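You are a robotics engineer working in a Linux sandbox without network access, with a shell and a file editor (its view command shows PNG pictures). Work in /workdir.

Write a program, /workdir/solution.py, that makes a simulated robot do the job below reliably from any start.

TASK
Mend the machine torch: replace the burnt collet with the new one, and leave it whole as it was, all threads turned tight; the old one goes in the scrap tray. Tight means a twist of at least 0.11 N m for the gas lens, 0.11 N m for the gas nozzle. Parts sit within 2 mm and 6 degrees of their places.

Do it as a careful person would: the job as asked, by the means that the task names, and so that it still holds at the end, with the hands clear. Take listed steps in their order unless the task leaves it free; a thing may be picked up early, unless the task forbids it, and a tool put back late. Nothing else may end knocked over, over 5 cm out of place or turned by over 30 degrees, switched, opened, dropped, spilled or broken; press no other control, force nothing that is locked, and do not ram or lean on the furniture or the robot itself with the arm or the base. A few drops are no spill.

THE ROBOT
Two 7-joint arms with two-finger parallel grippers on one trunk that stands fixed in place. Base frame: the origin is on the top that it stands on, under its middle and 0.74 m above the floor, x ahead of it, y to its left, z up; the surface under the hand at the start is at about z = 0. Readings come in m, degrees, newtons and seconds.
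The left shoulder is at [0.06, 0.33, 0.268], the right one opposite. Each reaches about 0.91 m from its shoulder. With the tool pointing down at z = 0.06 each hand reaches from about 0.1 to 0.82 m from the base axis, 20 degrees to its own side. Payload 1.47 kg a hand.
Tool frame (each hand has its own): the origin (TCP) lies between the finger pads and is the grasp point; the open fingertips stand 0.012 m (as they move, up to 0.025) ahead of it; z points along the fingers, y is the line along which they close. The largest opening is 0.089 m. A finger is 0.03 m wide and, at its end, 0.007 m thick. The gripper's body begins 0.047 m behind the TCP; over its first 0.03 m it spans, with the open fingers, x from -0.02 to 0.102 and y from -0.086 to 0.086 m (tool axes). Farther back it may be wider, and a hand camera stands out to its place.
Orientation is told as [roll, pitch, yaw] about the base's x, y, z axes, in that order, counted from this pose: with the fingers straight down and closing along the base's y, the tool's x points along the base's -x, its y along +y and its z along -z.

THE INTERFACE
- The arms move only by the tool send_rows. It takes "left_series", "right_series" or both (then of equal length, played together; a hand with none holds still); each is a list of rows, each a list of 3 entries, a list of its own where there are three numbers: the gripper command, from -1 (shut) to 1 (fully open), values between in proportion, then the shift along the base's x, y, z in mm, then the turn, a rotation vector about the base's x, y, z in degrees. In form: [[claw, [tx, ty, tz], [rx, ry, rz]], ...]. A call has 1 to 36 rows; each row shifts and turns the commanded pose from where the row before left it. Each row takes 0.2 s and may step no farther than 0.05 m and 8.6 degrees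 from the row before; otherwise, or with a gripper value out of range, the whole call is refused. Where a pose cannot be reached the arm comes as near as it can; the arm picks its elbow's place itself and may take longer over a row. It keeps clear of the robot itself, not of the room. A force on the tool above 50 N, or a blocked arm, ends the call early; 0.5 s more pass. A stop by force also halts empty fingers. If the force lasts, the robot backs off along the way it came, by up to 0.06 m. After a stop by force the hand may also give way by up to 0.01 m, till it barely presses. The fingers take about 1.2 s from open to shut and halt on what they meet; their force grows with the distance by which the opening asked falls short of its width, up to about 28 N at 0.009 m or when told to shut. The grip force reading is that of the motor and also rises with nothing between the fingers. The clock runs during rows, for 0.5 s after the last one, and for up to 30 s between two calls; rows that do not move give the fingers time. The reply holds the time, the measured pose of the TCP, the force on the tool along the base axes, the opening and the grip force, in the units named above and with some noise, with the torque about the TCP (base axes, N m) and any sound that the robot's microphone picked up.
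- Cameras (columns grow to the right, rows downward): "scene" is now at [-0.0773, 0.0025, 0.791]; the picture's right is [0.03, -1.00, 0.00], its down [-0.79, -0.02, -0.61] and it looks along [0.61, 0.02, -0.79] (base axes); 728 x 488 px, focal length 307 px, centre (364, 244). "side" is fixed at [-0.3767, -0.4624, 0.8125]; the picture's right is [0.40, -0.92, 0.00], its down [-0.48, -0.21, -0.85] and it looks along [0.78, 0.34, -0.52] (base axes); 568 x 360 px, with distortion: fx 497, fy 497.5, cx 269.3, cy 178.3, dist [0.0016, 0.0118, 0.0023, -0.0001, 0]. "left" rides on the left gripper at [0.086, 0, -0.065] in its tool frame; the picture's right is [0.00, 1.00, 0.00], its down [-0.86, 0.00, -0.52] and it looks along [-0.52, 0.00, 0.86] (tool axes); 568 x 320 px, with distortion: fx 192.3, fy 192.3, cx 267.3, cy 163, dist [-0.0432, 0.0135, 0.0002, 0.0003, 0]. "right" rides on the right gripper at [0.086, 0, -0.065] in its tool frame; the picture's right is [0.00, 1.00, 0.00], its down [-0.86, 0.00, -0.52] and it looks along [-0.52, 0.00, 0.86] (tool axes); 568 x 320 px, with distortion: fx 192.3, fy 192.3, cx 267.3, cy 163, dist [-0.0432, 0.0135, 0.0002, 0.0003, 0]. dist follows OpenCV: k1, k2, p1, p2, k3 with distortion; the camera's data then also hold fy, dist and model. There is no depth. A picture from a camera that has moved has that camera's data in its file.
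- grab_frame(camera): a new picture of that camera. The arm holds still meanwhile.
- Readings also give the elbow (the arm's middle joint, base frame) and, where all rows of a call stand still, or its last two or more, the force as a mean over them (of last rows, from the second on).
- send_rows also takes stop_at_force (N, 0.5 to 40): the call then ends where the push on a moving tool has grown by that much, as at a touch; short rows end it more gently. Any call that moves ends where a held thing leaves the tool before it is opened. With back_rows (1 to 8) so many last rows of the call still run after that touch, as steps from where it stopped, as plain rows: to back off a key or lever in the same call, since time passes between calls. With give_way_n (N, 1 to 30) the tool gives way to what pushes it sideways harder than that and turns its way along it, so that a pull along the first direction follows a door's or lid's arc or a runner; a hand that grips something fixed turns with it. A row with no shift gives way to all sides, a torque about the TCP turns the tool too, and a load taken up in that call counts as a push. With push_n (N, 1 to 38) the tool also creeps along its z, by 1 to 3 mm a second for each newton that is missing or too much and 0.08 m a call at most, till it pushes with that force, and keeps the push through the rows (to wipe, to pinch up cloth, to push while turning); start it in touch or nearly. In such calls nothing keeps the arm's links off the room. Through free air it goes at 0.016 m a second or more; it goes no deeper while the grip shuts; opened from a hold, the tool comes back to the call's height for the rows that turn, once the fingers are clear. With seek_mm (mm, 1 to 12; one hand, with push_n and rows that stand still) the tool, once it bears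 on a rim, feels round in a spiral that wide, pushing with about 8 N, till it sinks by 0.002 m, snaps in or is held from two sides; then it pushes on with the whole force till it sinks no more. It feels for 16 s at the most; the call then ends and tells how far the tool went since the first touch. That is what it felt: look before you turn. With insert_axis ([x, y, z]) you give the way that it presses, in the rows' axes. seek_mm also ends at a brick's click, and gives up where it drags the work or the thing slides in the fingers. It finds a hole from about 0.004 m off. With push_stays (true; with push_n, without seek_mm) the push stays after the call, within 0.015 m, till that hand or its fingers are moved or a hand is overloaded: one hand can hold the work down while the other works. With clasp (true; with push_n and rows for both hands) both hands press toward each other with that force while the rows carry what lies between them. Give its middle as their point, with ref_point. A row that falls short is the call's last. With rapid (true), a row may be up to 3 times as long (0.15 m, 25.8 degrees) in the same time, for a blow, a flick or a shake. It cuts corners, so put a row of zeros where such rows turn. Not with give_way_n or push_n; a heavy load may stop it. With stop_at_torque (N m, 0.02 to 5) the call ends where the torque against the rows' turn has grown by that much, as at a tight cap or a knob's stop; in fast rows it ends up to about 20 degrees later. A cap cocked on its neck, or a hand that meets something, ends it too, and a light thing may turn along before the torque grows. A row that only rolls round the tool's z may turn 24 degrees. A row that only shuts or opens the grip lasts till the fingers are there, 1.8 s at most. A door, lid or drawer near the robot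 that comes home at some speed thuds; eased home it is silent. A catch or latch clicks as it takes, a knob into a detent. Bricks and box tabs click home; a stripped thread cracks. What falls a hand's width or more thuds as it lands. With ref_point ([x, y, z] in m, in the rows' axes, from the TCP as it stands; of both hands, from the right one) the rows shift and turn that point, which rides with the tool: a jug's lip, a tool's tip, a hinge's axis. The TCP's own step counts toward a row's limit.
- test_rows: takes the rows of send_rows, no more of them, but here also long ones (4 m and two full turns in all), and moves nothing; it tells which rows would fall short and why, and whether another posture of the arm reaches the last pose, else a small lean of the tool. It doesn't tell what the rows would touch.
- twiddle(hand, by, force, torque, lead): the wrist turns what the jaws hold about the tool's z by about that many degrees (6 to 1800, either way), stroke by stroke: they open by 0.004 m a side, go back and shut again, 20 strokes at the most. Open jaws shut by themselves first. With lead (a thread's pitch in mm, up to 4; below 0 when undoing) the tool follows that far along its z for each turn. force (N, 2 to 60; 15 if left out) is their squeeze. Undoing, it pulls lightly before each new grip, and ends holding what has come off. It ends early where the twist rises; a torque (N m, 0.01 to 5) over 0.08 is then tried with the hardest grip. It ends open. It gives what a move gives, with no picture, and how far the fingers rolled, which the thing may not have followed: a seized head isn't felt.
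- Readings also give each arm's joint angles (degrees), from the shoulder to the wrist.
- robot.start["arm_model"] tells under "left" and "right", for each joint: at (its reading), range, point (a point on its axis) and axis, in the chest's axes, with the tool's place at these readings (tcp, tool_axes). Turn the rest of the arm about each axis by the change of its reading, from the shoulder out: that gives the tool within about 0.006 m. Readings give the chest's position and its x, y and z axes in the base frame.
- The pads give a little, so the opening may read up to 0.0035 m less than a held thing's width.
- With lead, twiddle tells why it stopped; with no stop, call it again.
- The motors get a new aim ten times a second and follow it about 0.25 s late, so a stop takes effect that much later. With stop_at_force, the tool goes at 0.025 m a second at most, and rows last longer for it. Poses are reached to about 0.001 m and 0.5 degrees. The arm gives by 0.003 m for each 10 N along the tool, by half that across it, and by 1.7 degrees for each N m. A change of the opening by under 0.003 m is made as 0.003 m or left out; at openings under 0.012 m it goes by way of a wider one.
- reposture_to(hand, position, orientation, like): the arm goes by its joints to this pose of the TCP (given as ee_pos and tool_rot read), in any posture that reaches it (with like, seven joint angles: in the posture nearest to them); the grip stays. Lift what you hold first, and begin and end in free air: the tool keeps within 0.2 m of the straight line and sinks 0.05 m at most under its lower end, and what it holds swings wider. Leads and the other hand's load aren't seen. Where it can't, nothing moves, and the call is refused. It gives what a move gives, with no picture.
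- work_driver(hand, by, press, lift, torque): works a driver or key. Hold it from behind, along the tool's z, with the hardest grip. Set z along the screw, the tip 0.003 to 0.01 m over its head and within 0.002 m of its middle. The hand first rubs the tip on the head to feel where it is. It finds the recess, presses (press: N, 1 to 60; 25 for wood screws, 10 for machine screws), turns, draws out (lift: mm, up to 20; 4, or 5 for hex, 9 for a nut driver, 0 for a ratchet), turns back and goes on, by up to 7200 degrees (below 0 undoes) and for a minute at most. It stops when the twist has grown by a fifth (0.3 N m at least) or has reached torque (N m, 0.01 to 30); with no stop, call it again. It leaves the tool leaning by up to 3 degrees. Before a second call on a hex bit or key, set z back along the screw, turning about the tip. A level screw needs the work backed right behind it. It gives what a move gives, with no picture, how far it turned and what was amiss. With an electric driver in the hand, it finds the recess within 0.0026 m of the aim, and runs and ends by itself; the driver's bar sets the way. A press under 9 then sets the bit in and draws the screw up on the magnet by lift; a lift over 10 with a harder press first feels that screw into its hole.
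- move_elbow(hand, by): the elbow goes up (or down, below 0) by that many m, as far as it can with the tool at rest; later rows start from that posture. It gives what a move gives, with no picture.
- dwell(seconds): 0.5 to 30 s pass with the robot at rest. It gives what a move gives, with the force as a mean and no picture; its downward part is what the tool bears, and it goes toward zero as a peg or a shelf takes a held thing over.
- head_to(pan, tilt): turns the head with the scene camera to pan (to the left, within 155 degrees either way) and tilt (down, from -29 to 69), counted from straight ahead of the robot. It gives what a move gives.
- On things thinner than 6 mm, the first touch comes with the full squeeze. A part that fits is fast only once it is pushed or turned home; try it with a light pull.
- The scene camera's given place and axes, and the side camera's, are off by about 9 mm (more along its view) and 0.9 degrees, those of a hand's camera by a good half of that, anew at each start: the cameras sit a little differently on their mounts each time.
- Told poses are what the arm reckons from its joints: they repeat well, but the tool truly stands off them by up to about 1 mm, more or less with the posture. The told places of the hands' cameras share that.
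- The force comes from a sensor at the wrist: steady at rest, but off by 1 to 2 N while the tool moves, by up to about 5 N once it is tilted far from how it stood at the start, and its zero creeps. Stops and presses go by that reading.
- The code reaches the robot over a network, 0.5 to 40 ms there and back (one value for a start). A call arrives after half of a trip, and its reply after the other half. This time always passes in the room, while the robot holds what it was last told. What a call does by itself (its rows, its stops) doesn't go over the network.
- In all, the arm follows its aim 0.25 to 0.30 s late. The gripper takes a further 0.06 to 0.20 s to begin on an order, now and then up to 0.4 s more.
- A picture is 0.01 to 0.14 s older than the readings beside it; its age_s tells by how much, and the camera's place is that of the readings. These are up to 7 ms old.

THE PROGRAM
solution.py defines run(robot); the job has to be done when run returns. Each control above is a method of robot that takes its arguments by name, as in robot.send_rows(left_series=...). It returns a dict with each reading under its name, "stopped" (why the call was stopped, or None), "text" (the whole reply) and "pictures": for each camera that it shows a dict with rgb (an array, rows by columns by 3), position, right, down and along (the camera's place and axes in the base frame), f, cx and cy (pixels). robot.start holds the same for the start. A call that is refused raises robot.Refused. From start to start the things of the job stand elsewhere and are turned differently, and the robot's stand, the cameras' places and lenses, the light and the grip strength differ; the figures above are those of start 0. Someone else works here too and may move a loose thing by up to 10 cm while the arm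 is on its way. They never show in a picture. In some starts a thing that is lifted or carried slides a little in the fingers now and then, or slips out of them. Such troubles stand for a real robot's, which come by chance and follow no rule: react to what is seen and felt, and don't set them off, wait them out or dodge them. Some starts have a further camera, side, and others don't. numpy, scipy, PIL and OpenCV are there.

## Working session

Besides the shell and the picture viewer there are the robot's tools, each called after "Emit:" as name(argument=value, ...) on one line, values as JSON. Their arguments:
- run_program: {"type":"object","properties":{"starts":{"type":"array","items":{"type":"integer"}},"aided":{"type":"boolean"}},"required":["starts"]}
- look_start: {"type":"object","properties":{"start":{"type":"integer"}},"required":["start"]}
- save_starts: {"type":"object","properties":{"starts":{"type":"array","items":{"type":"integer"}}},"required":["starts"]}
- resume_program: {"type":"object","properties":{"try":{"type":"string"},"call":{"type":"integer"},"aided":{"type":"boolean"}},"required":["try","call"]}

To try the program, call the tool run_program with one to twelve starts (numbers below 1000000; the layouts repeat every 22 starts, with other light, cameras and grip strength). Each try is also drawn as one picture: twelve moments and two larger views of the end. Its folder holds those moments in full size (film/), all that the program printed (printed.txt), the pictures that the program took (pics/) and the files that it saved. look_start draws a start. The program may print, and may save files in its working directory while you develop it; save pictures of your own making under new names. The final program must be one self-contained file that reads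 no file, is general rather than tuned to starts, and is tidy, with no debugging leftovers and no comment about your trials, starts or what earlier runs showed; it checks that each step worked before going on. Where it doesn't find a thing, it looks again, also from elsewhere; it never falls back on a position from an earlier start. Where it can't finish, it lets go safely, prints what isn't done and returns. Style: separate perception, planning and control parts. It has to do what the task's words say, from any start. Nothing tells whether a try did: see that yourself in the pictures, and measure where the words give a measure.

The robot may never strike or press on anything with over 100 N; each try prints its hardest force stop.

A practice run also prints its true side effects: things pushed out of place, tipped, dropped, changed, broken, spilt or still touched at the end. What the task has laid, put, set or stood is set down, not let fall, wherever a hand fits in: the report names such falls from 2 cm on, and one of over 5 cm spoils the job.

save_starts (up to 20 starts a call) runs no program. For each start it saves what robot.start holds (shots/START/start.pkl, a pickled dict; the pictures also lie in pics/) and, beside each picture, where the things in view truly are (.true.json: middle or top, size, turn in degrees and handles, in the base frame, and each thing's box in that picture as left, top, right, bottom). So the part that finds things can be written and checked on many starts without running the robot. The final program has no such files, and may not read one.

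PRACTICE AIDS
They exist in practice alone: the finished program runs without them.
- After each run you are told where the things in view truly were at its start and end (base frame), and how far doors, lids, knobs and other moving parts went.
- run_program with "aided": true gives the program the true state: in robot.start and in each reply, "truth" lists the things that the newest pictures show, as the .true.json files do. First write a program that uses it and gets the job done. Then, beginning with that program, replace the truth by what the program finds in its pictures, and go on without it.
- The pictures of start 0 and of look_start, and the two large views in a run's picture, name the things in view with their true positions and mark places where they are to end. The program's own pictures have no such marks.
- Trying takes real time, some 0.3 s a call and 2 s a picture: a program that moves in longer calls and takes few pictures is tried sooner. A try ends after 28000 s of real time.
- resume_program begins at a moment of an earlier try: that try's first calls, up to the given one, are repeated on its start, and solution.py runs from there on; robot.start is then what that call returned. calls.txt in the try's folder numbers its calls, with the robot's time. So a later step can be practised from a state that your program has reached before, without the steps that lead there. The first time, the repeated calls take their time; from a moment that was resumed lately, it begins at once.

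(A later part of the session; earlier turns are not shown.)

```bash
cd /workdir && cat src/g_plan*
```

```text
# ----------------------------------------------------------------------------
# Planning
# ----------------------------------------------------------------------------

FINGER_REACH = 0.0245    # from the TCP to the tips of nearly shut fingers
FINGER_HALF_WIDTH = 0.013
FINGER_ROOM = 0.020      # how much wider than a part the fingers open round it
TIGHT_ROOM = 0.006       # the same, where other things leave no more
FULL_OPENING = 0.0887
UPPER_ARM, FOREARM, WRIST_BACK, WRIST_ASIDE, ARM_STRETCH = 0.298, 0.351, 0.247, 0.076, 0.632
MOST_SWING = 115.0       # of the hand's camera, from pointing away from the shoulder
MOST_TILT = 65.0
ROW_TURN = 8.0
LEAST_BEND = 20.0        # of the wrist; a straighter one may flip over


def tool_axes(yaw, tilt=0.0):
    """The fingers point down, tilted toward the camera's side, which lies at `yaw`."""
    return turn("z", yaw) @ turn("y", -tilt) @ np.diag([1.0, -1.0, -1.0])


def tilt_of(tool):
    return float(np.degrees(np.arccos(np.clip(-tool.axes[2, 2], -1, 1))))


def tilt_cost(tilt):
    return (tilt / 12) ** 2 if tilt < MOST_TILT else np.inf


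def tips_height(tool):
    return tool((0, 0, FINGER_REACH))[2] - FINGER_HALF_WIDTH * abs(tool.axes[2, 0])


def hovering(tool, height):
    """The pose from which open fingers come down to this one, square to their closing line, with tips this high."""
    way = UP - tool.axes[2, 1] * tool.axes[:, 1]
    return tool.shifted(max(height - tips_height(tool), 0) * way / way[2])


def hand_balls(opening):
    """Balls (x, y, z, radius) that fill out the hand, in the tool's frame."""
    balls = [(0.086, 0, -0.068, 0.024), (0.05, 0, -0.085, 0.015),
             (0, 0, -0.13, 0.048), (0, 0, -0.18, 0.045), (0, 0, -0.24, 0.055)]
    for side in (-1, 1):
        balls += [(x, side * (opening / 2 + 0.004), z, 0.0045)
                  for x in (-0.011, 0, 0.011) for z in (0.019, 0.010, 0.001)]
        balls += [(x, side * (opening / 2 + 0.007), -0.012, 0.009) for x in (-0.007, 0.007)]
        balls += [(0, side * (opening / 2 + 0.013), -0.030, 0.017), (0, side * (opening / 2 + 0.022), -0.058, 0.020),
                  (0, side * 0.035, -0.068, 0.022), (0, side * 0.02, -0.09, 0.04)]
    return np.array(balls)


def held_balls(part, grip):
    corners = np.vstack([piece[::4] if len(piece) > 8 else piece for piece in part.shape])
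    return np.column_stack([grip(corners), np.zeros(len(corners))])


def between(start, end, spin, share):
    """The pose part way along a straight move that turns by `spin` about the vertical."""
    rest = turn("z", -spin) @ end.axes @ start.axes.T
    lean = Rotation.from_rotvec(share * Rotation.from_matrix(rest).as_rotvec()).as_matrix()
    return Pose(start.place + share * (end.place - start.place), turn("z", share * spin) @ lean @ start.axes)


def steps(start, end, spin, length):
    """Poses evenly along a straight move, no more than this length and a row's turn apart; the last is its end."""
    rest = Rotation.from_matrix(turn("z", -spin) @ end.axes @ start.axes.T).magnitude()
    count = max(np.linalg.norm(end.place - start.place) / length, (abs(spin) + np.degrees(rest)) / ROW_TURN, 1)
    count = int(np.ceil(count))
    return [between(start, end, spin, (k + 1) / count) for k in range(count)]


def rise(world, part, pose):
    """How far a part has to rise from this pose till it is free to move sideways."""
    bearer = world.bearer(pose.place)
    if world.socket(pose) is TORCH:
        return part.seat[2] + part.entry + 0.007 - pose.place[2]
    return max(0.015, bearer.height + 0.008 - part.bottom(pose)) if bearer in (HOLDER, TRAY) else 0.015


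def resting(part, spot, attitudes):
    """The poses in which a part rests on a spot with one of these attitudes, whichever way it faces."""
    return [part.at_rest(spot, turn("z", yaw) @ axes) for axes in attitudes
            for yaw in range(0, 360 if part.symmetry or axes[2, 2] < 0.9 else 1, 30)]


def upright_grasps(part, pose, exact):
    """Lists of the tool's poses for taking a standing part, each with a penalty. `exact` ones suit its seat."""
    for aside in (0,) if exact else (0, -0.009, 0.009):
        for tilt in (0,) if exact and part.thread else (0, 10, 20, 30, 40):
            tips = (0, 0, part.pinch + 0.005 * np.tan(np.radians(tilt)))
            yield 10 * (aside != 0), [pose * Pose(tips, tool_axes(yaw, tilt)) * Pose((aside, 0, -FINGER_REACH))
                                      for yaw in range(0, 360, 180 if part.symmetry else 15)]


def fallen_grasps(part, pose):
    """Lists of the tool's poses for taking a part that is not upright, each with one closing line and a penalty."""
    axes = part.unspun(pose).axes
    lines = [(axes @ turn("z", spin)[:, 1], part.holds, 0) for spin in range(0, 180, 90 if part.symmetry else 30)]
    if not part.symmetry and part is not ELECTRODE:
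        lines.append((axes[:, 2], [part.height / 2], 3))
    most_slope = max(0.3, min(abs(line[2]) for line, *_ in lines))
    # Square-ended fingers tend to ride over the electrode, where their corners get hold of it.
    leans = (((0,), 15 * (part is ELECTRODE)), ((-20, 20, -35, 35, -45, 45, -55, 55), 0))
    for bite, shallow in ((0.006, 0), (0.003, 3), (0.0, 6 if part is ELECTRODE else 20)):
        for line, holds, endwise in (entry for entry in lines if abs(entry[0][2]) <= most_slope):
            down = line[2] * line - UP
            down /= np.linalg.norm(down)
            for (tilts, blunt), (rank, hold) in product(leans, enumerate(holds)):
                attitudes = [np.column_stack([np.cross(across, down), across, down]) @ turn("y", tilt)
                             for across in (line, -line) for tilt in tilts]
                for aside in (0, bite - FINGER_HALF_WIDTH, FINGER_HALF_WIDTH - bite):
                    pad = Pose((aside, 0, FINGER_REACH - bite)).inverse()
                    yield (shallow + endwise + blunt + 50 * line[2] ** 2 + rank + (aside != 0),
                           [Pose(pose((0, 0, hold)), attitude) * pad for attitude in attitudes])


def grip_on(part, pose, tool):
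    """The part's pose in the tool's frame once the fingers have shut on it and centred it."""
    grip = tool.inverse() * pose
    return Pose(grip.place * (1, 0, 1) - (0, part.ends(grip.axes[1]).mean(), 0), grip.axes)


def holding(part, grip, berth):
    """The tool's poses that hold a part at this berth. A round part may be spun about its axis."""
    if part.symmetry:
        spins = [0]
    else:
        spins = range(0, 360, 15) if upright(berth) else [heading(-berth.axes[2]) - heading(grip.axes[2])]
    return [berth * Pose(axes=turn("z", spin)) * grip.inverse() for spin in spins]


@dataclass
class Grasp:
    cost: float = np.inf
    tool: Pose = None
    opening: float = 0.0


@dataclass
class Shove:
    cost: float = np.inf
    tool: Pose = None
    shift: np.ndarray = None


class Planner:
    """Chooses one arm's poses and ways among the things in `world` (thing: pose)."""

    def __init__(self, side, shoulders, world):
        self.side, self.world = side, world
        self.shoulder = shoulders[side]
        self.fixtures = [(HEAD_POST, Pose()), *((ARM_FOOT if other == side else RESTING_ARM, Pose.level(*at[:2]))
                                                for other, at in shoulders.items())]
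        self.failed = []    # grasps that have not worked

    def bearing(self, place):
        return heading(place - self.shoulder)

    def swing(self, tool):
        return wrap(tool.yaw - self.bearing(tool.place))

    def wrist(self, tool):
        """Where the forearm ends."""
        along = tool.axes[:, 2]
        back = self.shoulder - tool.place
        inward = back - (back @ along) * along
        return tool.place - WRIST_BACK * along + WRIST_ASIDE * inward / np.linalg.norm(inward)

    def stretch(self, tool):
        """How far the arm's two long links have to span."""
        return float(np.linalg.norm(self.wrist(tool) - self.shoulder))

    def bend(self, tool):
        """How much more steeply than the forearm the fingers point down, with the elbow up."""
        span, stretch = self.wrist(tool) - self.shoulder, self.stretch(tool)
        cosine = (stretch ** 2 + FOREARM ** 2 - UPPER_ARM ** 2) / (2 * stretch * FOREARM)
        outward = tool.axes[:, 2] @ turn("z", self.bearing(tool.place))[:, 0]
        return np.degrees(np.arctan2(-tool.axes[2, 2], outward) + np.arcsin(span[2] / stretch)
                          - np.arccos(np.clip(cosine, -1, 1)))

    def highest_elbow(self, tool):
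        span, stretch = self.wrist(tool) - self.shoulder, self.stretch(tool)
        cosine = (stretch ** 2 + UPPER_ARM ** 2 - FOREARM ** 2) / (2 * stretch * UPPER_ARM)
        return self.shoulder[2] + UPPER_ARM * np.sin(np.arcsin(span[2] / stretch) + np.arccos(np.clip(cosine, -1, 1)))

    def reaches(self, tool):
        return (apart(tool.place, self.shoulder) > 0.19 and self.stretch(tool) <= ARM_STRETCH
                and self.bend(tool) > LEAST_BEND)

    def gaps(self, tools, balls, things):
        """For each pose, the room that the hand and forearm leave to each of the things, fixtures and bench."""
        centres = []
        for tool in tools:
            wrist = self.wrist(tool)
            forearm = wrist + np.outer((0, 0.14, 0.28, 0.42), self.shoulder + 0.2 * UP - wrist)
            centres.append(np.vstack([tool(balls[:, :3]), forearm]))
        centres, radii = np.vstack(centres), np.concatenate([balls[:, 3], np.full(4, 0.06)])
        things = [*things.items(), *self.fixtures, (BENCH, Pose())]
        return np.column_stack([(thing.distance(pose.inverse()(centres)).reshape(len(tools), -1) - radii).min(1)
                                - 0.01 * (thing is LEAFLET) for thing, pose in things])

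    def costs(self, tools, opening, things, lift=0.0):
        """How awkward each pose is among these things, with room to rise from it; infinite if it can't be taken."""
        costs = np.full(len(tools), np.inf)
        fit = [k for k, tool in enumerate(tools) if tilt_of(tool) < MOST_TILT and abs(self.swing(tool)) <= MOST_SWING
               and self.reaches(tool) and self.reaches(tool.raised(lift))]
        if fit:
            gaps = self.gaps([tools[k].raised(h) for k in fit for h in (0, lift)], hand_balls(opening), things)
            for k, gap in zip(fit, gaps.reshape(len(fit), 2, -1).min(1)):
                if gap.min() > 0.002:
                    costs[k] = (4 * (np.maximum(1 - gap[:-1] / 0.035, 0) ** 2).sum() + tilt_cost(tilt_of(tools[k]))
                                + 0.5 * (self.swing(tools[k]) / MOST_SWING) ** 2
                                + max(self.stretch(tools[k]) - 0.60, 0) / 0.04)
        return costs

    def allows(self, tool, opening):
        return bool(np.isfinite(self.costs([tool], opening, self.world)[0]))

    def open_above(self, tool, opening, things):
        """Whether the hand can come down to this pose without meeting anything that overhangs."""
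        column = [hovering(tool, height) for height in (0.03, 0.045, 0.06, 0.075, 0.09)]
        return self.gaps(column, hand_balls(opening), things).min() > 0.001

    def obstacles(self, part, pose):
        """The things to keep clear of, when the hand has to come close to a part with this pose."""
        socket = self.world.socket(pose)
        return self.world.without(part, *([socket, *self.world.riders(socket)] if socket else []))

    def placing(self, part, grip, berths):
        """The least cost of holding the part at one of these berths, and the tool's pose for it."""
        tools = [tool for berth in berths for tool in holding(part, grip, berth)]
        costs = self.costs([tool.raised(0.003) for tool in tools], part.span(grip.axes[1]) + FINGER_ROOM,
                           self.obstacles(part, berths[0]), rise(self.world, part, berths[0]))
        return float(costs.min()), tools[int(np.argmin(costs))]

    def grasp(self, part, pose, berths, most=np.inf):
        """The best grasp, at less than the `most` cost, for taking the part from this pose to one of these berths."""
        if upright(pose):
            exact = TORCH in (self.world.socket(pose), self.world.socket(berths[0]))
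            options, things = list(upright_grasps(part, pose, exact)), self.obstacles(part, pose)
        else:
            options, things = list(fallen_grasps(part, pose)), {**self.world, part: pose}
        stands, best = all(map(upright, berths)), Grasp(most)
        for room, cramped in ((FINGER_ROOM, 0), (TIGHT_ROOM, 20)):
            for penalty, tools in options:
                opening, penalty = part.span(tools[0].axes[:, 1] @ pose.axes) + room, penalty + cramped
                tools = [tool for tool in tools if penalty + tilt_cost(tilt_of(tool))
                         + (tilt_cost(angle(tool.axes[:, 2], -pose.axes[:, 2])) if stands else 0) < best.cost]
                costs = self.costs(tools, opening, things, rise(self.world, part, pose)) + penalty
                for cost, tool in sorted(zip(costs, tools), key=lambda option: option[0]):
                    cost += 10 * sum(np.linalg.norm(tool.place - other.place) < 0.005
                                     and np.trace(tool.axes.T @ other.axes) > 2.97 for other in self.failed)
                    if cost < best.cost and self.open_above(tool, opening, things):
                        cost += self.placing(part, grip_on(part, pose, tool), berths)[0]
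                        best = Grasp(cost, tool, opening) if cost < best.cost else best
        return best if best.tool else Grasp()

    def within_reach(self, tool):
        """This pose, drawn in toward the shoulder as far as it has to be."""
        inward = turn("z", self.bearing(tool.place)) @ (-0.005, 0, 0)
        while self.stretch(tool) > ARM_STRETCH and apart(tool.place, self.shoulder) > 0.3:
            tool = tool.shifted(inward)
        return tool

    def way(self, start, goal, swing, balls, things):
        """Legs (pose, spin) up, across and down, no higher than keeps the hand clear. It turns with little tilt.

        `swing` is the camera's present swing, with the full turns that the wrist has made.
        """
        spin = wrap(self.bearing(goal.place) - self.bearing(start.place)) + self.swing(goal) - swing
        wanted = np.minimum(self.gaps([start, goal], balls, things).min(0) - 0.003, 0.025)
        options = []
        for height in np.arange(min(start.place[2], goal.place[2]), 0.46, 0.03):
            first, last = (self.within_reach(end.raised(max(height - end.place[2], 0))) for end in (start, goal))
            legs = [(first, 0.0), (last, spin), (goal, 0.0)]
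            if max(tilt_of(start), tilt_of(goal)) > 12 and abs(spin) > 20:
                second, third = (self.within_reach(Pose(end.place, tool_axes(end.yaw))) for end in (first, last))
                legs[1:2] = [(second, 0.0), (third, spin), (last, 0.0)]
            tools = [tool for (begin, _), (end, turning) in zip([(start, 0.0), *legs], legs)
                     for tool in steps(begin, end, turning, 0.012)]
            options.append(((self.gaps(tools, balls, things) - wanted).min(), legs))
            if options[-1][0] >= 0:
                break
        return max(options, key=lambda option: option[0])[1]

    def viewpoints(self, spot, height, opening):
        """Poses, at least this high over a spot, from which the hand's camera looks at it from up to three sides."""
        poses = []
        for swing in (-95, 0, 95):
            axes = tool_axes(self.bearing(spot) + swing)
            wanted = [Pose(spot + z * UP + axes[:, 0] * (0.6 * z - 0.047), axes) for z in np.arange(height, 0.3, 0.03)]
            tools = [self.within_reach(tool) for tool in wanted]
            costs, gaps = self.costs(tools, opening, self.world), self.gaps(tools, hand_balls(opening), self.world)
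            poses += [tool for tool, aim, cost, gap in zip(tools, wanted, costs, gaps.min(1))
                      if cost < 6 and gap > 0.018 and apart(tool.place, aim.place) < height][:1]
        return poses

    def rest_pose(self):
        """Out to its own side, clear of the work and of the scene camera's view."""
        bearing = 65.0 * np.sign(self.shoulder[1])
        place = self.shoulder + turn("z", bearing) @ (0.33, 0, 0.15)
        return Pose(place, tool_axes(bearing - 90.0 * np.sign(bearing)))

    def openness(self, part, spots, roomy):
        """How well the hand gets at the part on each of these spots of the bench; if `roomy`, a tilted hand."""
        wanted, stretch = (0.14, 0.52) if roomy else (0.09, 0.59)
        room = np.min([thing.distance(pose.inverse()(spots + height * UP)) - girth
                       for thing, pose in [*self.world.items(), *self.fixtures] if thing is not part
                       for height, girth in ((0.005, 0.0), (0.12, 0.04))], axis=0)
        return [min(gap, wanted) - 0.1 * apart(spot, self.world[TORCH].place)
                - 2 * max(self.stretch(Pose(spot + 0.15 * UP, tool_axes(0))) - stretch, 0)
                - max(0.28 - apart(spot, self.shoulder), 0) - max(0.2 - apart(spot, (0, 0)), 0)
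                for spot, gap in zip(spots, room)]

    def free_spot(self, part, roomy=False):
        """An open place near the torch for the part."""
        spots = self.world[TORCH](list(product(np.linspace(-0.4, 0.4, 41), np.linspace(-0.22, 0.22, 23), [0])))
        return spots[int(np.argmax(self.openness(part, spots, roomy)))]

    def shove(self, part, pose):
        """The best push with shut fingers for bringing a loose part into the open."""
        others, best = self.world.without(part), Shove()
        points, middle = pose(part.skin[part.colour][0]), pose(part.middle) * (1, 1, 0)
        shifts = [turn("z", bearing) @ (length, 0, 0) for bearing in range(0, 360, 15) for length in (0.03, 0.06)]
        before, *after = self.openness(part, middle + np.array([np.zeros(3), *shifts]), False)
        for loss, shift in sorted(zip(300 * np.subtract(before, after), shifts), key=lambda option: option[0]):
            gaps = [min(thing.distance(at.inverse()(points + share * shift)).min() for thing, at in others.items())
                    for share in np.linspace(0, 1, 6)]
            if min(gaps) < min(gaps[0], 0) - 0.002:
                continue
            frame = Pose.level(*middle[:2], part.bottom(pose) + 0.002, heading(shift))
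            ahead, across, _ = frame.inverse()(points).T
            for back, aside in product((0.010, 0.018, 0.030), np.linspace(across.min(), across.max(), 5)):
                cost = loss + 200 * abs(aside)
                if cost < min(best.cost, 10):
                    toe = frame((ahead[np.abs(across - aside) < 0.01].min() - back, aside, 0))
                    stroke = shift + back * frame.axes[:, 0]
                    awkward, tool = self.sweeping(part, toe, stroke)
                    best = min(best, Shove(cost + 0.3 * awkward, tool, stroke), key=lambda option: option.cost)
        return best

    def sweeping(self, part, toe, stroke):
        """The least cost of sweeping the fingers' lowest edge from this point onto the part, and the tool's pose."""
        attitudes = [tool_axes(yaw, tilt) for yaw in range(0, 360, 20) for tilt in (0, -20, 20, -35, 35, -50, 50)]
        tools = [Pose(toe, axes) * Pose((FINGER_HALF_WIDTH * np.sign(axes[2, 0]), 0, -FINGER_REACH))
                 for axes in attitudes]
        costs = self.costs(tools, 0.0, self.world, 0.03)
        for share in (1.0, 0.3, 0.65):
            fit = np.flatnonzero(np.isfinite(costs))
            later = self.costs([tools[k].shifted(share * stroke) for k in fit], 0.0, self.world.without(part))
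            costs[fit] = np.maximum(costs[fit], later)
        return next(((cost, tool) for cost, tool in sorted(zip(costs, tools), key=lambda option: option[0])
                     if np.isinf(cost) or self.open_above(tool, 0.0, self.world)), (np.inf, None))


def best_grasp(planners, part, pose, berths, most=np.inf):
    """The planner whose arm suits best for this move, and its grasp. The first planner is preferred."""
    first, best = planners[0], planners[0].grasp(part, pose, berths, most)
    other = planners[1].grasp(part, pose, berths, min(best.cost, most) - 3)
    return (planners[1], replace(other, cost=other.cost + 3)) if other.tool else (first, best)


def stopover(planners, part, pose, berths):
    """A pose on the bench from which the part is more easily taken to these berths; None if there is no need."""
    least, stop = best_grasp(planners, part, pose, berths)[1].cost, None
    if least < 45 or (part is ELECTRODE and upright(pose)):
        return None
    spots = {tuple(planner.free_spot(part, roomy=not upright(pose))) for planner in planners}
    attitudes = [np.eye(3)] if upright(pose) else [part.levelled(pose, [side]) for side in part.sides]
    attitudes = sorted(attitudes, key=lambda axes: -axes[2] @ pose.axes[2])[:2]
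    for option in (option for spot in spots for option in resting(part, spot, attitudes)):
        cost = 5 + best_grasp(planners, part, option, berths, least - 5)[1].cost
        if cost < least:
            cost += best_grasp(planners, part, pose, [option], least - cost)[1].cost
            least, stop = (cost, option) if cost < least else (least, stop)
    if np.isinf(least):     # it may take more stages: first into the open as it is, then off its head
        for spot in spots:
            far, headlong = apart(spot, pose.place) > 0.05, pose.axes[2, 2] < -0.9
            for option in resting(part, spot, [part.levelled(pose, part.attitudes)] if far else attitudes * int(headlong)):
                cost = best_grasp(planners, part, pose, [option], least)[1].cost
                least, stop = (cost, option) if cost < least else (least, stop)
    return stop
```

```bash
cd /workdir && cat src/h_arm*; sed -n 1,215p src/i_job.py
```

```text
# ----------------------------------------------------------------------------
# Control
# ----------------------------------------------------------------------------

STILL = (np.zeros(3), np.zeros(3))
MOST_ROWS = 36


class Arm:
    """Moves one arm and its gripper. `aim` is the commanded pose and `tool` the measured one."""

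    def __init__(self, robot, side, planner):
        self.robot, self.side, self.planner = robot, side, planner
        self.readings = robot.start
        self.aim, self.asked_opening = self.tool, self.opening
        self.load, self.grip = None, None
        model = robot.start["arm_model"][side]
        self.wrist_sense = -np.sign(np.dot(model["axis"][6], model["tool_axes"][2]))

    def reading(self, name):
        return np.array(self.readings[f"{self.side}_{name}"], float)

    @property
    def tool(self):
        axes = Rotation.from_euler("xyz", self.reading("tool_rot"), degrees=True).as_matrix()
        return Pose(self.reading("ee_pos"), axes @ np.diag([-1.0, 1.0, -1.0]))

    @property
    def opening(self):
        return float(self.reading("width"))

    @property
    def swing(self):
        """The camera's swing from pointing away from the shoulder, as the wrist is wound."""
        wound = self.wrist_sense * self.reading("joint angles")[6]
        return wound + wrap(self.planner.swing(self.tool) - wound)

    @property
    def held(self):
        """The part in the hand, if there is one, with its pose."""
        return {self.load: self.tool * self.grip} if self.load else {}

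    def holds(self, part, grip):
        return -0.0033 - part.taper < self.opening - part.span(grip.axes[1]) < 0.002

    def send(self, moves, **options):
        """Plays (shift, turn) rows, and tells whether something stopped them."""
        claw = float(np.clip(2 * self.asked_opening / FULL_OPENING - 1, -1, 1))
        # The robot takes shifts in tenths of a millimetre, so each row makes up for the one before.
        totals = np.round(np.cumsum([np.zeros(3)] + [shift for shift, _ in moves], axis=0), 4)
        moves = list(zip(np.diff(totals, axis=0), (spin for _, spin in moves)))
        for first in range(0, len(moves), MOST_ROWS):
            batch, before = moves[first:first + MOST_ROWS], self.aim
            rows = [[claw, np.round(1000 * shift, 1).tolist(), spin.tolist()] for shift, spin in batch]
            self.readings = self.robot.send_rows(**{f"{self.side}_series": rows}, **options)
            for shift, spin in batch:
                self.aim = Pose(self.aim.place + shift,
                                Rotation.from_rotvec(spin, degrees=True).as_matrix() @ self.aim.axes)
            stopped = self.readings["stopped"]
            if stopped and "on the row's line" in stopped:
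                way = self.aim.place - before.place
                self.aim = before.shifted(way * ((self.tool.place - before.place) @ way) / (way @ way + 1e-12))
            elif stopped or "push_n" in options or np.linalg.norm(self.aim.place - self.tool.place) > 0.005:
                self.aim = self.tool
            if self.load and not self.holds(self.load, self.grip):
                part, self.load = self.load, None
                raise Slip(part, self.tool.place)
            if stopped:
                return True
        return False

    def follow(self, legs, pace, **options):
        """Goes straight from pose to pose; each leg is (pose, spin about the vertical)."""
        tools = [self.aim]
        for goal, spin in legs:
            tools += steps(tools[-1], goal, spin, pace) + [goal]
        moves = [(b.place - a.place, Rotation.from_matrix(b.axes @ a.axes.T).as_rotvec(degrees=True))
                 for a, b in zip(tools, tools[1:])]
        return self.send(moves, **options)

    def go(self, legs, pace):
        """Follows the legs through free air. A push may have left the robot's aim off; that is made up for."""
        goal = legs[-1][0]
        for _ in range(2):
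            if self.follow(legs, pace):
                raise Setback("the hand has met something")
            miss = np.linalg.norm(self.tool.place - goal.place)
            if miss < 0.0015:
                return
            self.aim, legs = self.tool, [(goal, 0.0)]
        if miss > 0.004:
            raise Setback("the arm has fallen short")

    def move(self, goal):
        self.go([(goal, wrap(goal.yaw - self.aim.yaw))], 0.03)

    def travel(self, goal):
        """Goes round and over the things on the bench to this pose."""
        sag = self.planner.highest_elbow(self.tool) - self.reading("elbow")[2]
        if sag > 0.1:
            self.readings = self.robot.move_elbow(hand=self.side, by=float(sag))
            self.aim = self.tool
        balls = hand_balls(self.opening)
        if self.load:
            balls = np.vstack([balls, held_balls(self.load, self.grip)])
        legs = self.planner.way(self.aim, goal, self.swing, balls, self.planner.world.without(self.load))
        self.go(legs, 0.03 if self.load else 0.04)

    def feel(self, goal, force, pace=0.005):
        """Goes slowly toward the goal, and tells whether it touched something on the way."""
        return self.follow([(goal, wrap(goal.yaw - self.aim.yaw))], pace, stop_at_force=force)

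    def seek(self, force=6):
        """Feels round in a spiral till the held part sinks, then pushes it home."""
        self.send([STILL] * 2, push_n=force, seek_mm=4, insert_axis=[0, 0, -1])

    def roll(self, degrees, rate, lead=0.0, **options):
        """Turns about the vertical, rising by `lead` for each turn to the left."""
        count = int(np.ceil(abs(degrees) / rate))
        row = (lead * degrees / 360 / max(count, 1) * UP, degrees / max(count, 1) * UP)
        return self.send([row] * count + [STILL], **options)

    def resists_pull(self):
        """Lifts the held part a little, and comes down again if it holds the hand back."""
        self.send([STILL] * 2)
        before = self.reading("force")[2]
        self.send([(0.003 * UP, np.zeros(3)), STILL, STILL])
        resists = self.reading("force")[2] < before - 4
        if resists:
            self.send([(-0.003 * UP, np.zeros(3)), STILL])
        return resists

    def open(self, opening):
        self.load, self.asked_opening = None, opening
        self.send([STILL])

    def shut_on(self, part, grip):
        self.asked_opening = 0.0
        self.send([STILL])
        if not self.holds(part, grip):
            raise Setback(f"the fingers have missed the {part.name}")
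        self.load, self.grip = part, grip


# ----------------------------------------------------------------------------
# The job
# ----------------------------------------------------------------------------

TIGHT = 0.11            # N m
FIRM = 2.2 * TIGHT      # the twist aimed at
STROKE = 220.0          # of the wrist, for each grip on a threaded part
SAFE_HEIGHT = 0.082     # over everything loose, wherever someone may have put it
SLIDE_ROOM = 0.018      # under a carried part, in case it slides down in the fingers
INSERTION_OFFSETS = (0, 0, 0.0012, -0.0012, 0)     # toward the camera, which is what it judges worst
SEARCH_RINGS = ((0, 1), (0.17, 6), (0.34, 8))     # radius, number of places
CALIBRATION_ROUND = ((-105, 0.23), (-50, 0.19), (0, 0.25), (50, 0.19), (105, 0.23))     # swing, height


class Job:
    def __init__(self, robot):
        start, self.world = robot.start, World()
        shoulders = {side: np.add(start["chest position"], start["arm_model"][side]["point"][0])
                     for side in ("left", "right")}
        self.arms = [Arm(robot, side, Planner(side, shoulders, self.world)) for side in shoulders]
        self.arm = self.main = None     # the arm at work, and the one that suits the torch best
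        self.eyes = Eyes(robot, self.world)
        self.reached = []       # where a hand has reached for the part being moved, without getting hold of it
        self.steps = [(GUIDE, self.bench, "take the wire guide off"),
                      (NOZZLE, self.bench, "unscrew the gas nozzle"),
                      (LENS, self.bench, "unscrew the gas lens"),
                      (ELECTRODE, self.holder, "pull the electrode out"),
                      (OLD_COLLET, self.tray, "put the burnt collet in the scrap tray"),
                      (NEW_COLLET, self.seat, "fit the new collet"),
                      (ELECTRODE, self.seat, "fit the electrode"),
                      (LENS, self.seat, "screw the gas lens on"),
                      (NOZZLE, self.seat, "screw the gas nozzle on"),
                      (GUIDE, self.seat, "fit the wire guide")]

    @property
    def planners(self):
        return [arm.planner for arm in sorted(self.arms, key=lambda arm: arm is not self.main)]

    def mend(self):
        try:
            self.survey()
        except Setback as setback:
            print(f"Looking about again, since {setback}.")
            self.survey()
        for part, destination, words in list(self.steps):
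            try:
                self.transfer(part, destination)
            except Trouble as trouble:
                if part is not OLD_COLLET or self.arm.load or part in self.world.fitted():
                    raise
                print(f"Going on without the burnt collet, since {trouble}.")
            else:
                self.steps.remove((part, destination, words))
                print(f"Done: {words}.")

    def withdraw(self):
        """Sets down what is still in the hand, and takes the hand away from the work."""
        if self.arm is None:
            return
        for action in (self.free_hand, self.drop_gently, self.rest):
            try:
                action()
            except (Trouble, Setback, self.arm.robot.Refused) as trouble:
                print(f"While withdrawing: {trouble}.")

    # Where parts go: each destination gives the poses that will do there

    def seat(self, part):
        return [self.world.seat(part)]

    def bench(self, part):
        return resting(part, self.main.planner.free_spot(part), [np.eye(3)])

    def holder(self, _):
        return [self.world.small_hole()]

    def tray(self, part):
        return resting(part, self.world[TRAY].place + GROUNDS[TRAY] * UP, [np.eye(3), *part.sides])

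    def parking(self, part):
        return self.holder(part) if part is ELECTRODE else self.bench(part)

    def refuge(self, part):
        """Where the part in the hand can be set down as it is held."""
        planner = self.arm.planner
        options = [resting(part, planner.free_spot(part, roomy), attitudes)
                   for attitudes in ([np.eye(3)], part.sides) for roomy in (True, False)]
        if part is ELECTRODE:   # it can't stand, and it may be the holder's hole that the trouble was with
            options = [*options[2:], self.holder(part)]
        return min(options, key=lambda berths: np.isinf(planner.placing(part, self.arm.grip, berths)[0]))

    # Looking about

    def survey(self):
        self.eyes.mounts.clear()
        for arm in self.arms:
            arm.move(arm.aim.raised(max(0.4 - arm.aim.place[2], 0)))
            arm.travel(arm.planner.rest_pose())
        self.eyes.find_torch()
        torch = self.world[TORCH].place
        self.main = min(self.arms, key=lambda arm: arm.planner.stretch(Pose(torch + 0.2 * UP, tool_axes(0))))
        views = [self.eyes.overview, *self.use(self.main)]
        self.eyes.find_loose(views[:1], LEAFLET, torch, 0.7)
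        for thing in (TRAY, HOLDER, SLOTTED_BLOCK, NEW_COLLET):
            if not self.eyes.find_loose(views, thing, torch, 0.5) and thing is not SLOTTED_BLOCK:
                self.search(thing, torch)

    def use(self, arm):
        """Brings this arm to the work and the other to rest; returns the views that calibrate its camera."""
        if self.arm not in (None, arm):
            self.rest()
        self.arm, views = arm, []
        while arm.side not in self.eyes.mounts:
            if len(views) > 2 * len(CALIBRATION_ROUND):
                raise Trouble("the torch can't be made out from the hand")
            torch, higher = self.world[TORCH].place, 0.005 * len(views)
            for swing, height in CALIBRATION_ROUND:
                over = Pose(torch + (height + higher) * UP, tool_axes(arm.planner.bearing(torch) + swing))
                arm.travel(arm.planner.within_reach(over))
                views.append(self.eyes.hand(arm))
            self.eyes.calibrate(arm.side, views)
        return views

    def rest(self):
        self.arm.travel(self.arm.planner.rest_pose())

    def look_at(self, spot, height):
        """Views of a spot from up to three sides; the other arm takes them if it gets there much better."""
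        arms = [self.arm] if self.arm.load else self.arms
        options = [(arm, arm.planner.viewpoints(spot, height, arm.opening)) for arm in arms]
        arm, tools = max(options, key=lambda option: len(option[1]) + 1.5 * (option[0] is self.arm))
        views = []
        for tool in tools:
            self.use(arm)
            try:
                arm.travel(tool)
            except Slip:
                raise
            except Setback:
                continue
            views.append(self.eyes.hand(arm))
        return views

    def search(self, thing, near):
        """Looks for a thing from above, ever farther round where it was; for a part also from close by."""
        tried = []
        for radius, count in SEARCH_RINGS:
            for bearing in np.arange(count) * 360 / count:
                centre = Pose.level(*near[:2], 0, bearing)((radius, 0, 0))
                views = self.look_at(centre, 0.23)
                if not views:
                    continue
                if not isinstance(thing, Part):
                    if self.eyes.find_loose(views, thing, centre, 0.3, self.arm.held):
                        return
                    continue
                self.eyes.track(views[len(views) // 2])
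                for spot in self.eyes.leads(views, thing, centre):
                    if all(apart(spot, other) > 0.025 for other in tried):
                        tried.append(spot)
                        close = self.look_at(spot, 0.11)
                        if len(close) > 1 and self.eyes.find_part(
                                close, thing, spot, lambda pose: self.tries_at(thing, pose) < 4):
                            return
        raise Trouble(f"the {thing.name} is nowhere to be seen")

    # Moving parts

    def transfer(self, part, destination):
        """Takes a part to its destination in as many stages as it needs. After a setback it finds the part anew."""
        unsure, fell = False, None
        for _ in range(12):
            try:
                if unsure:
                    self.free_hand()
                    self.search(part, self.world[part].place if part in self.world else fell)
                    if fell is None and self.may_stay(part, destination):
                        return
                stage = self.next_stage(part, destination)
                self.pick(part, stage)
                self.put(part, stage)
                if stage == destination:
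                    return
                unsure = not upright(self.world[part])  # once laid down, it may roll
            except Setback as setback:
                print(f"Trying again, since {setback}.")
                unsure, fell = True, setback.place if isinstance(setback, Slip) else fell
        raise Trouble(f"the {part.name} could not be moved")

    def tries_at(self, part, pose):
        return sum(np.linalg.norm(pose(part.middle) - place) < 0.01 for place in self.reached)

    def may_stay(self, part, destination):
        """Whether a part that is to come off the torch is where it is wanted."""
        pose, bearer = self.world[part], self.world.bearer(destination(part)[0].place)
        there = self.world.bearer(pose.place) is bearer and (upright(pose) or bearer is TRAY)
        return there and destination != self.seat

    def next_stage(self, part, destination):
        """A part goes to its seat only from a true stand, and one that is hard to take on is first moved elsewhere."""
        pose = self.world[part]
        if destination == self.seat and not self.world.socket(pose) and angle(pose.axes[:, 2], UP) > 2:
            destination = self.parking
        stop = stopover(self.planners, part, pose, destination(part))
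        return destination if stop is None else lambda _: [stop]

    def free_hand(self):
        """Sets down a part that is being carried, or lets go of one that is not, and rises clear."""
        arm, part = self.arm, self.arm.load
        if part and part not in self.world:
            self.put(part, self.refuge)
        elif part or arm.asked_opening == 0:
            arm.open(arm.opening + 0.012)
        arm.move(arm.planner.within_reach(arm.aim.raised(0.05)))
```

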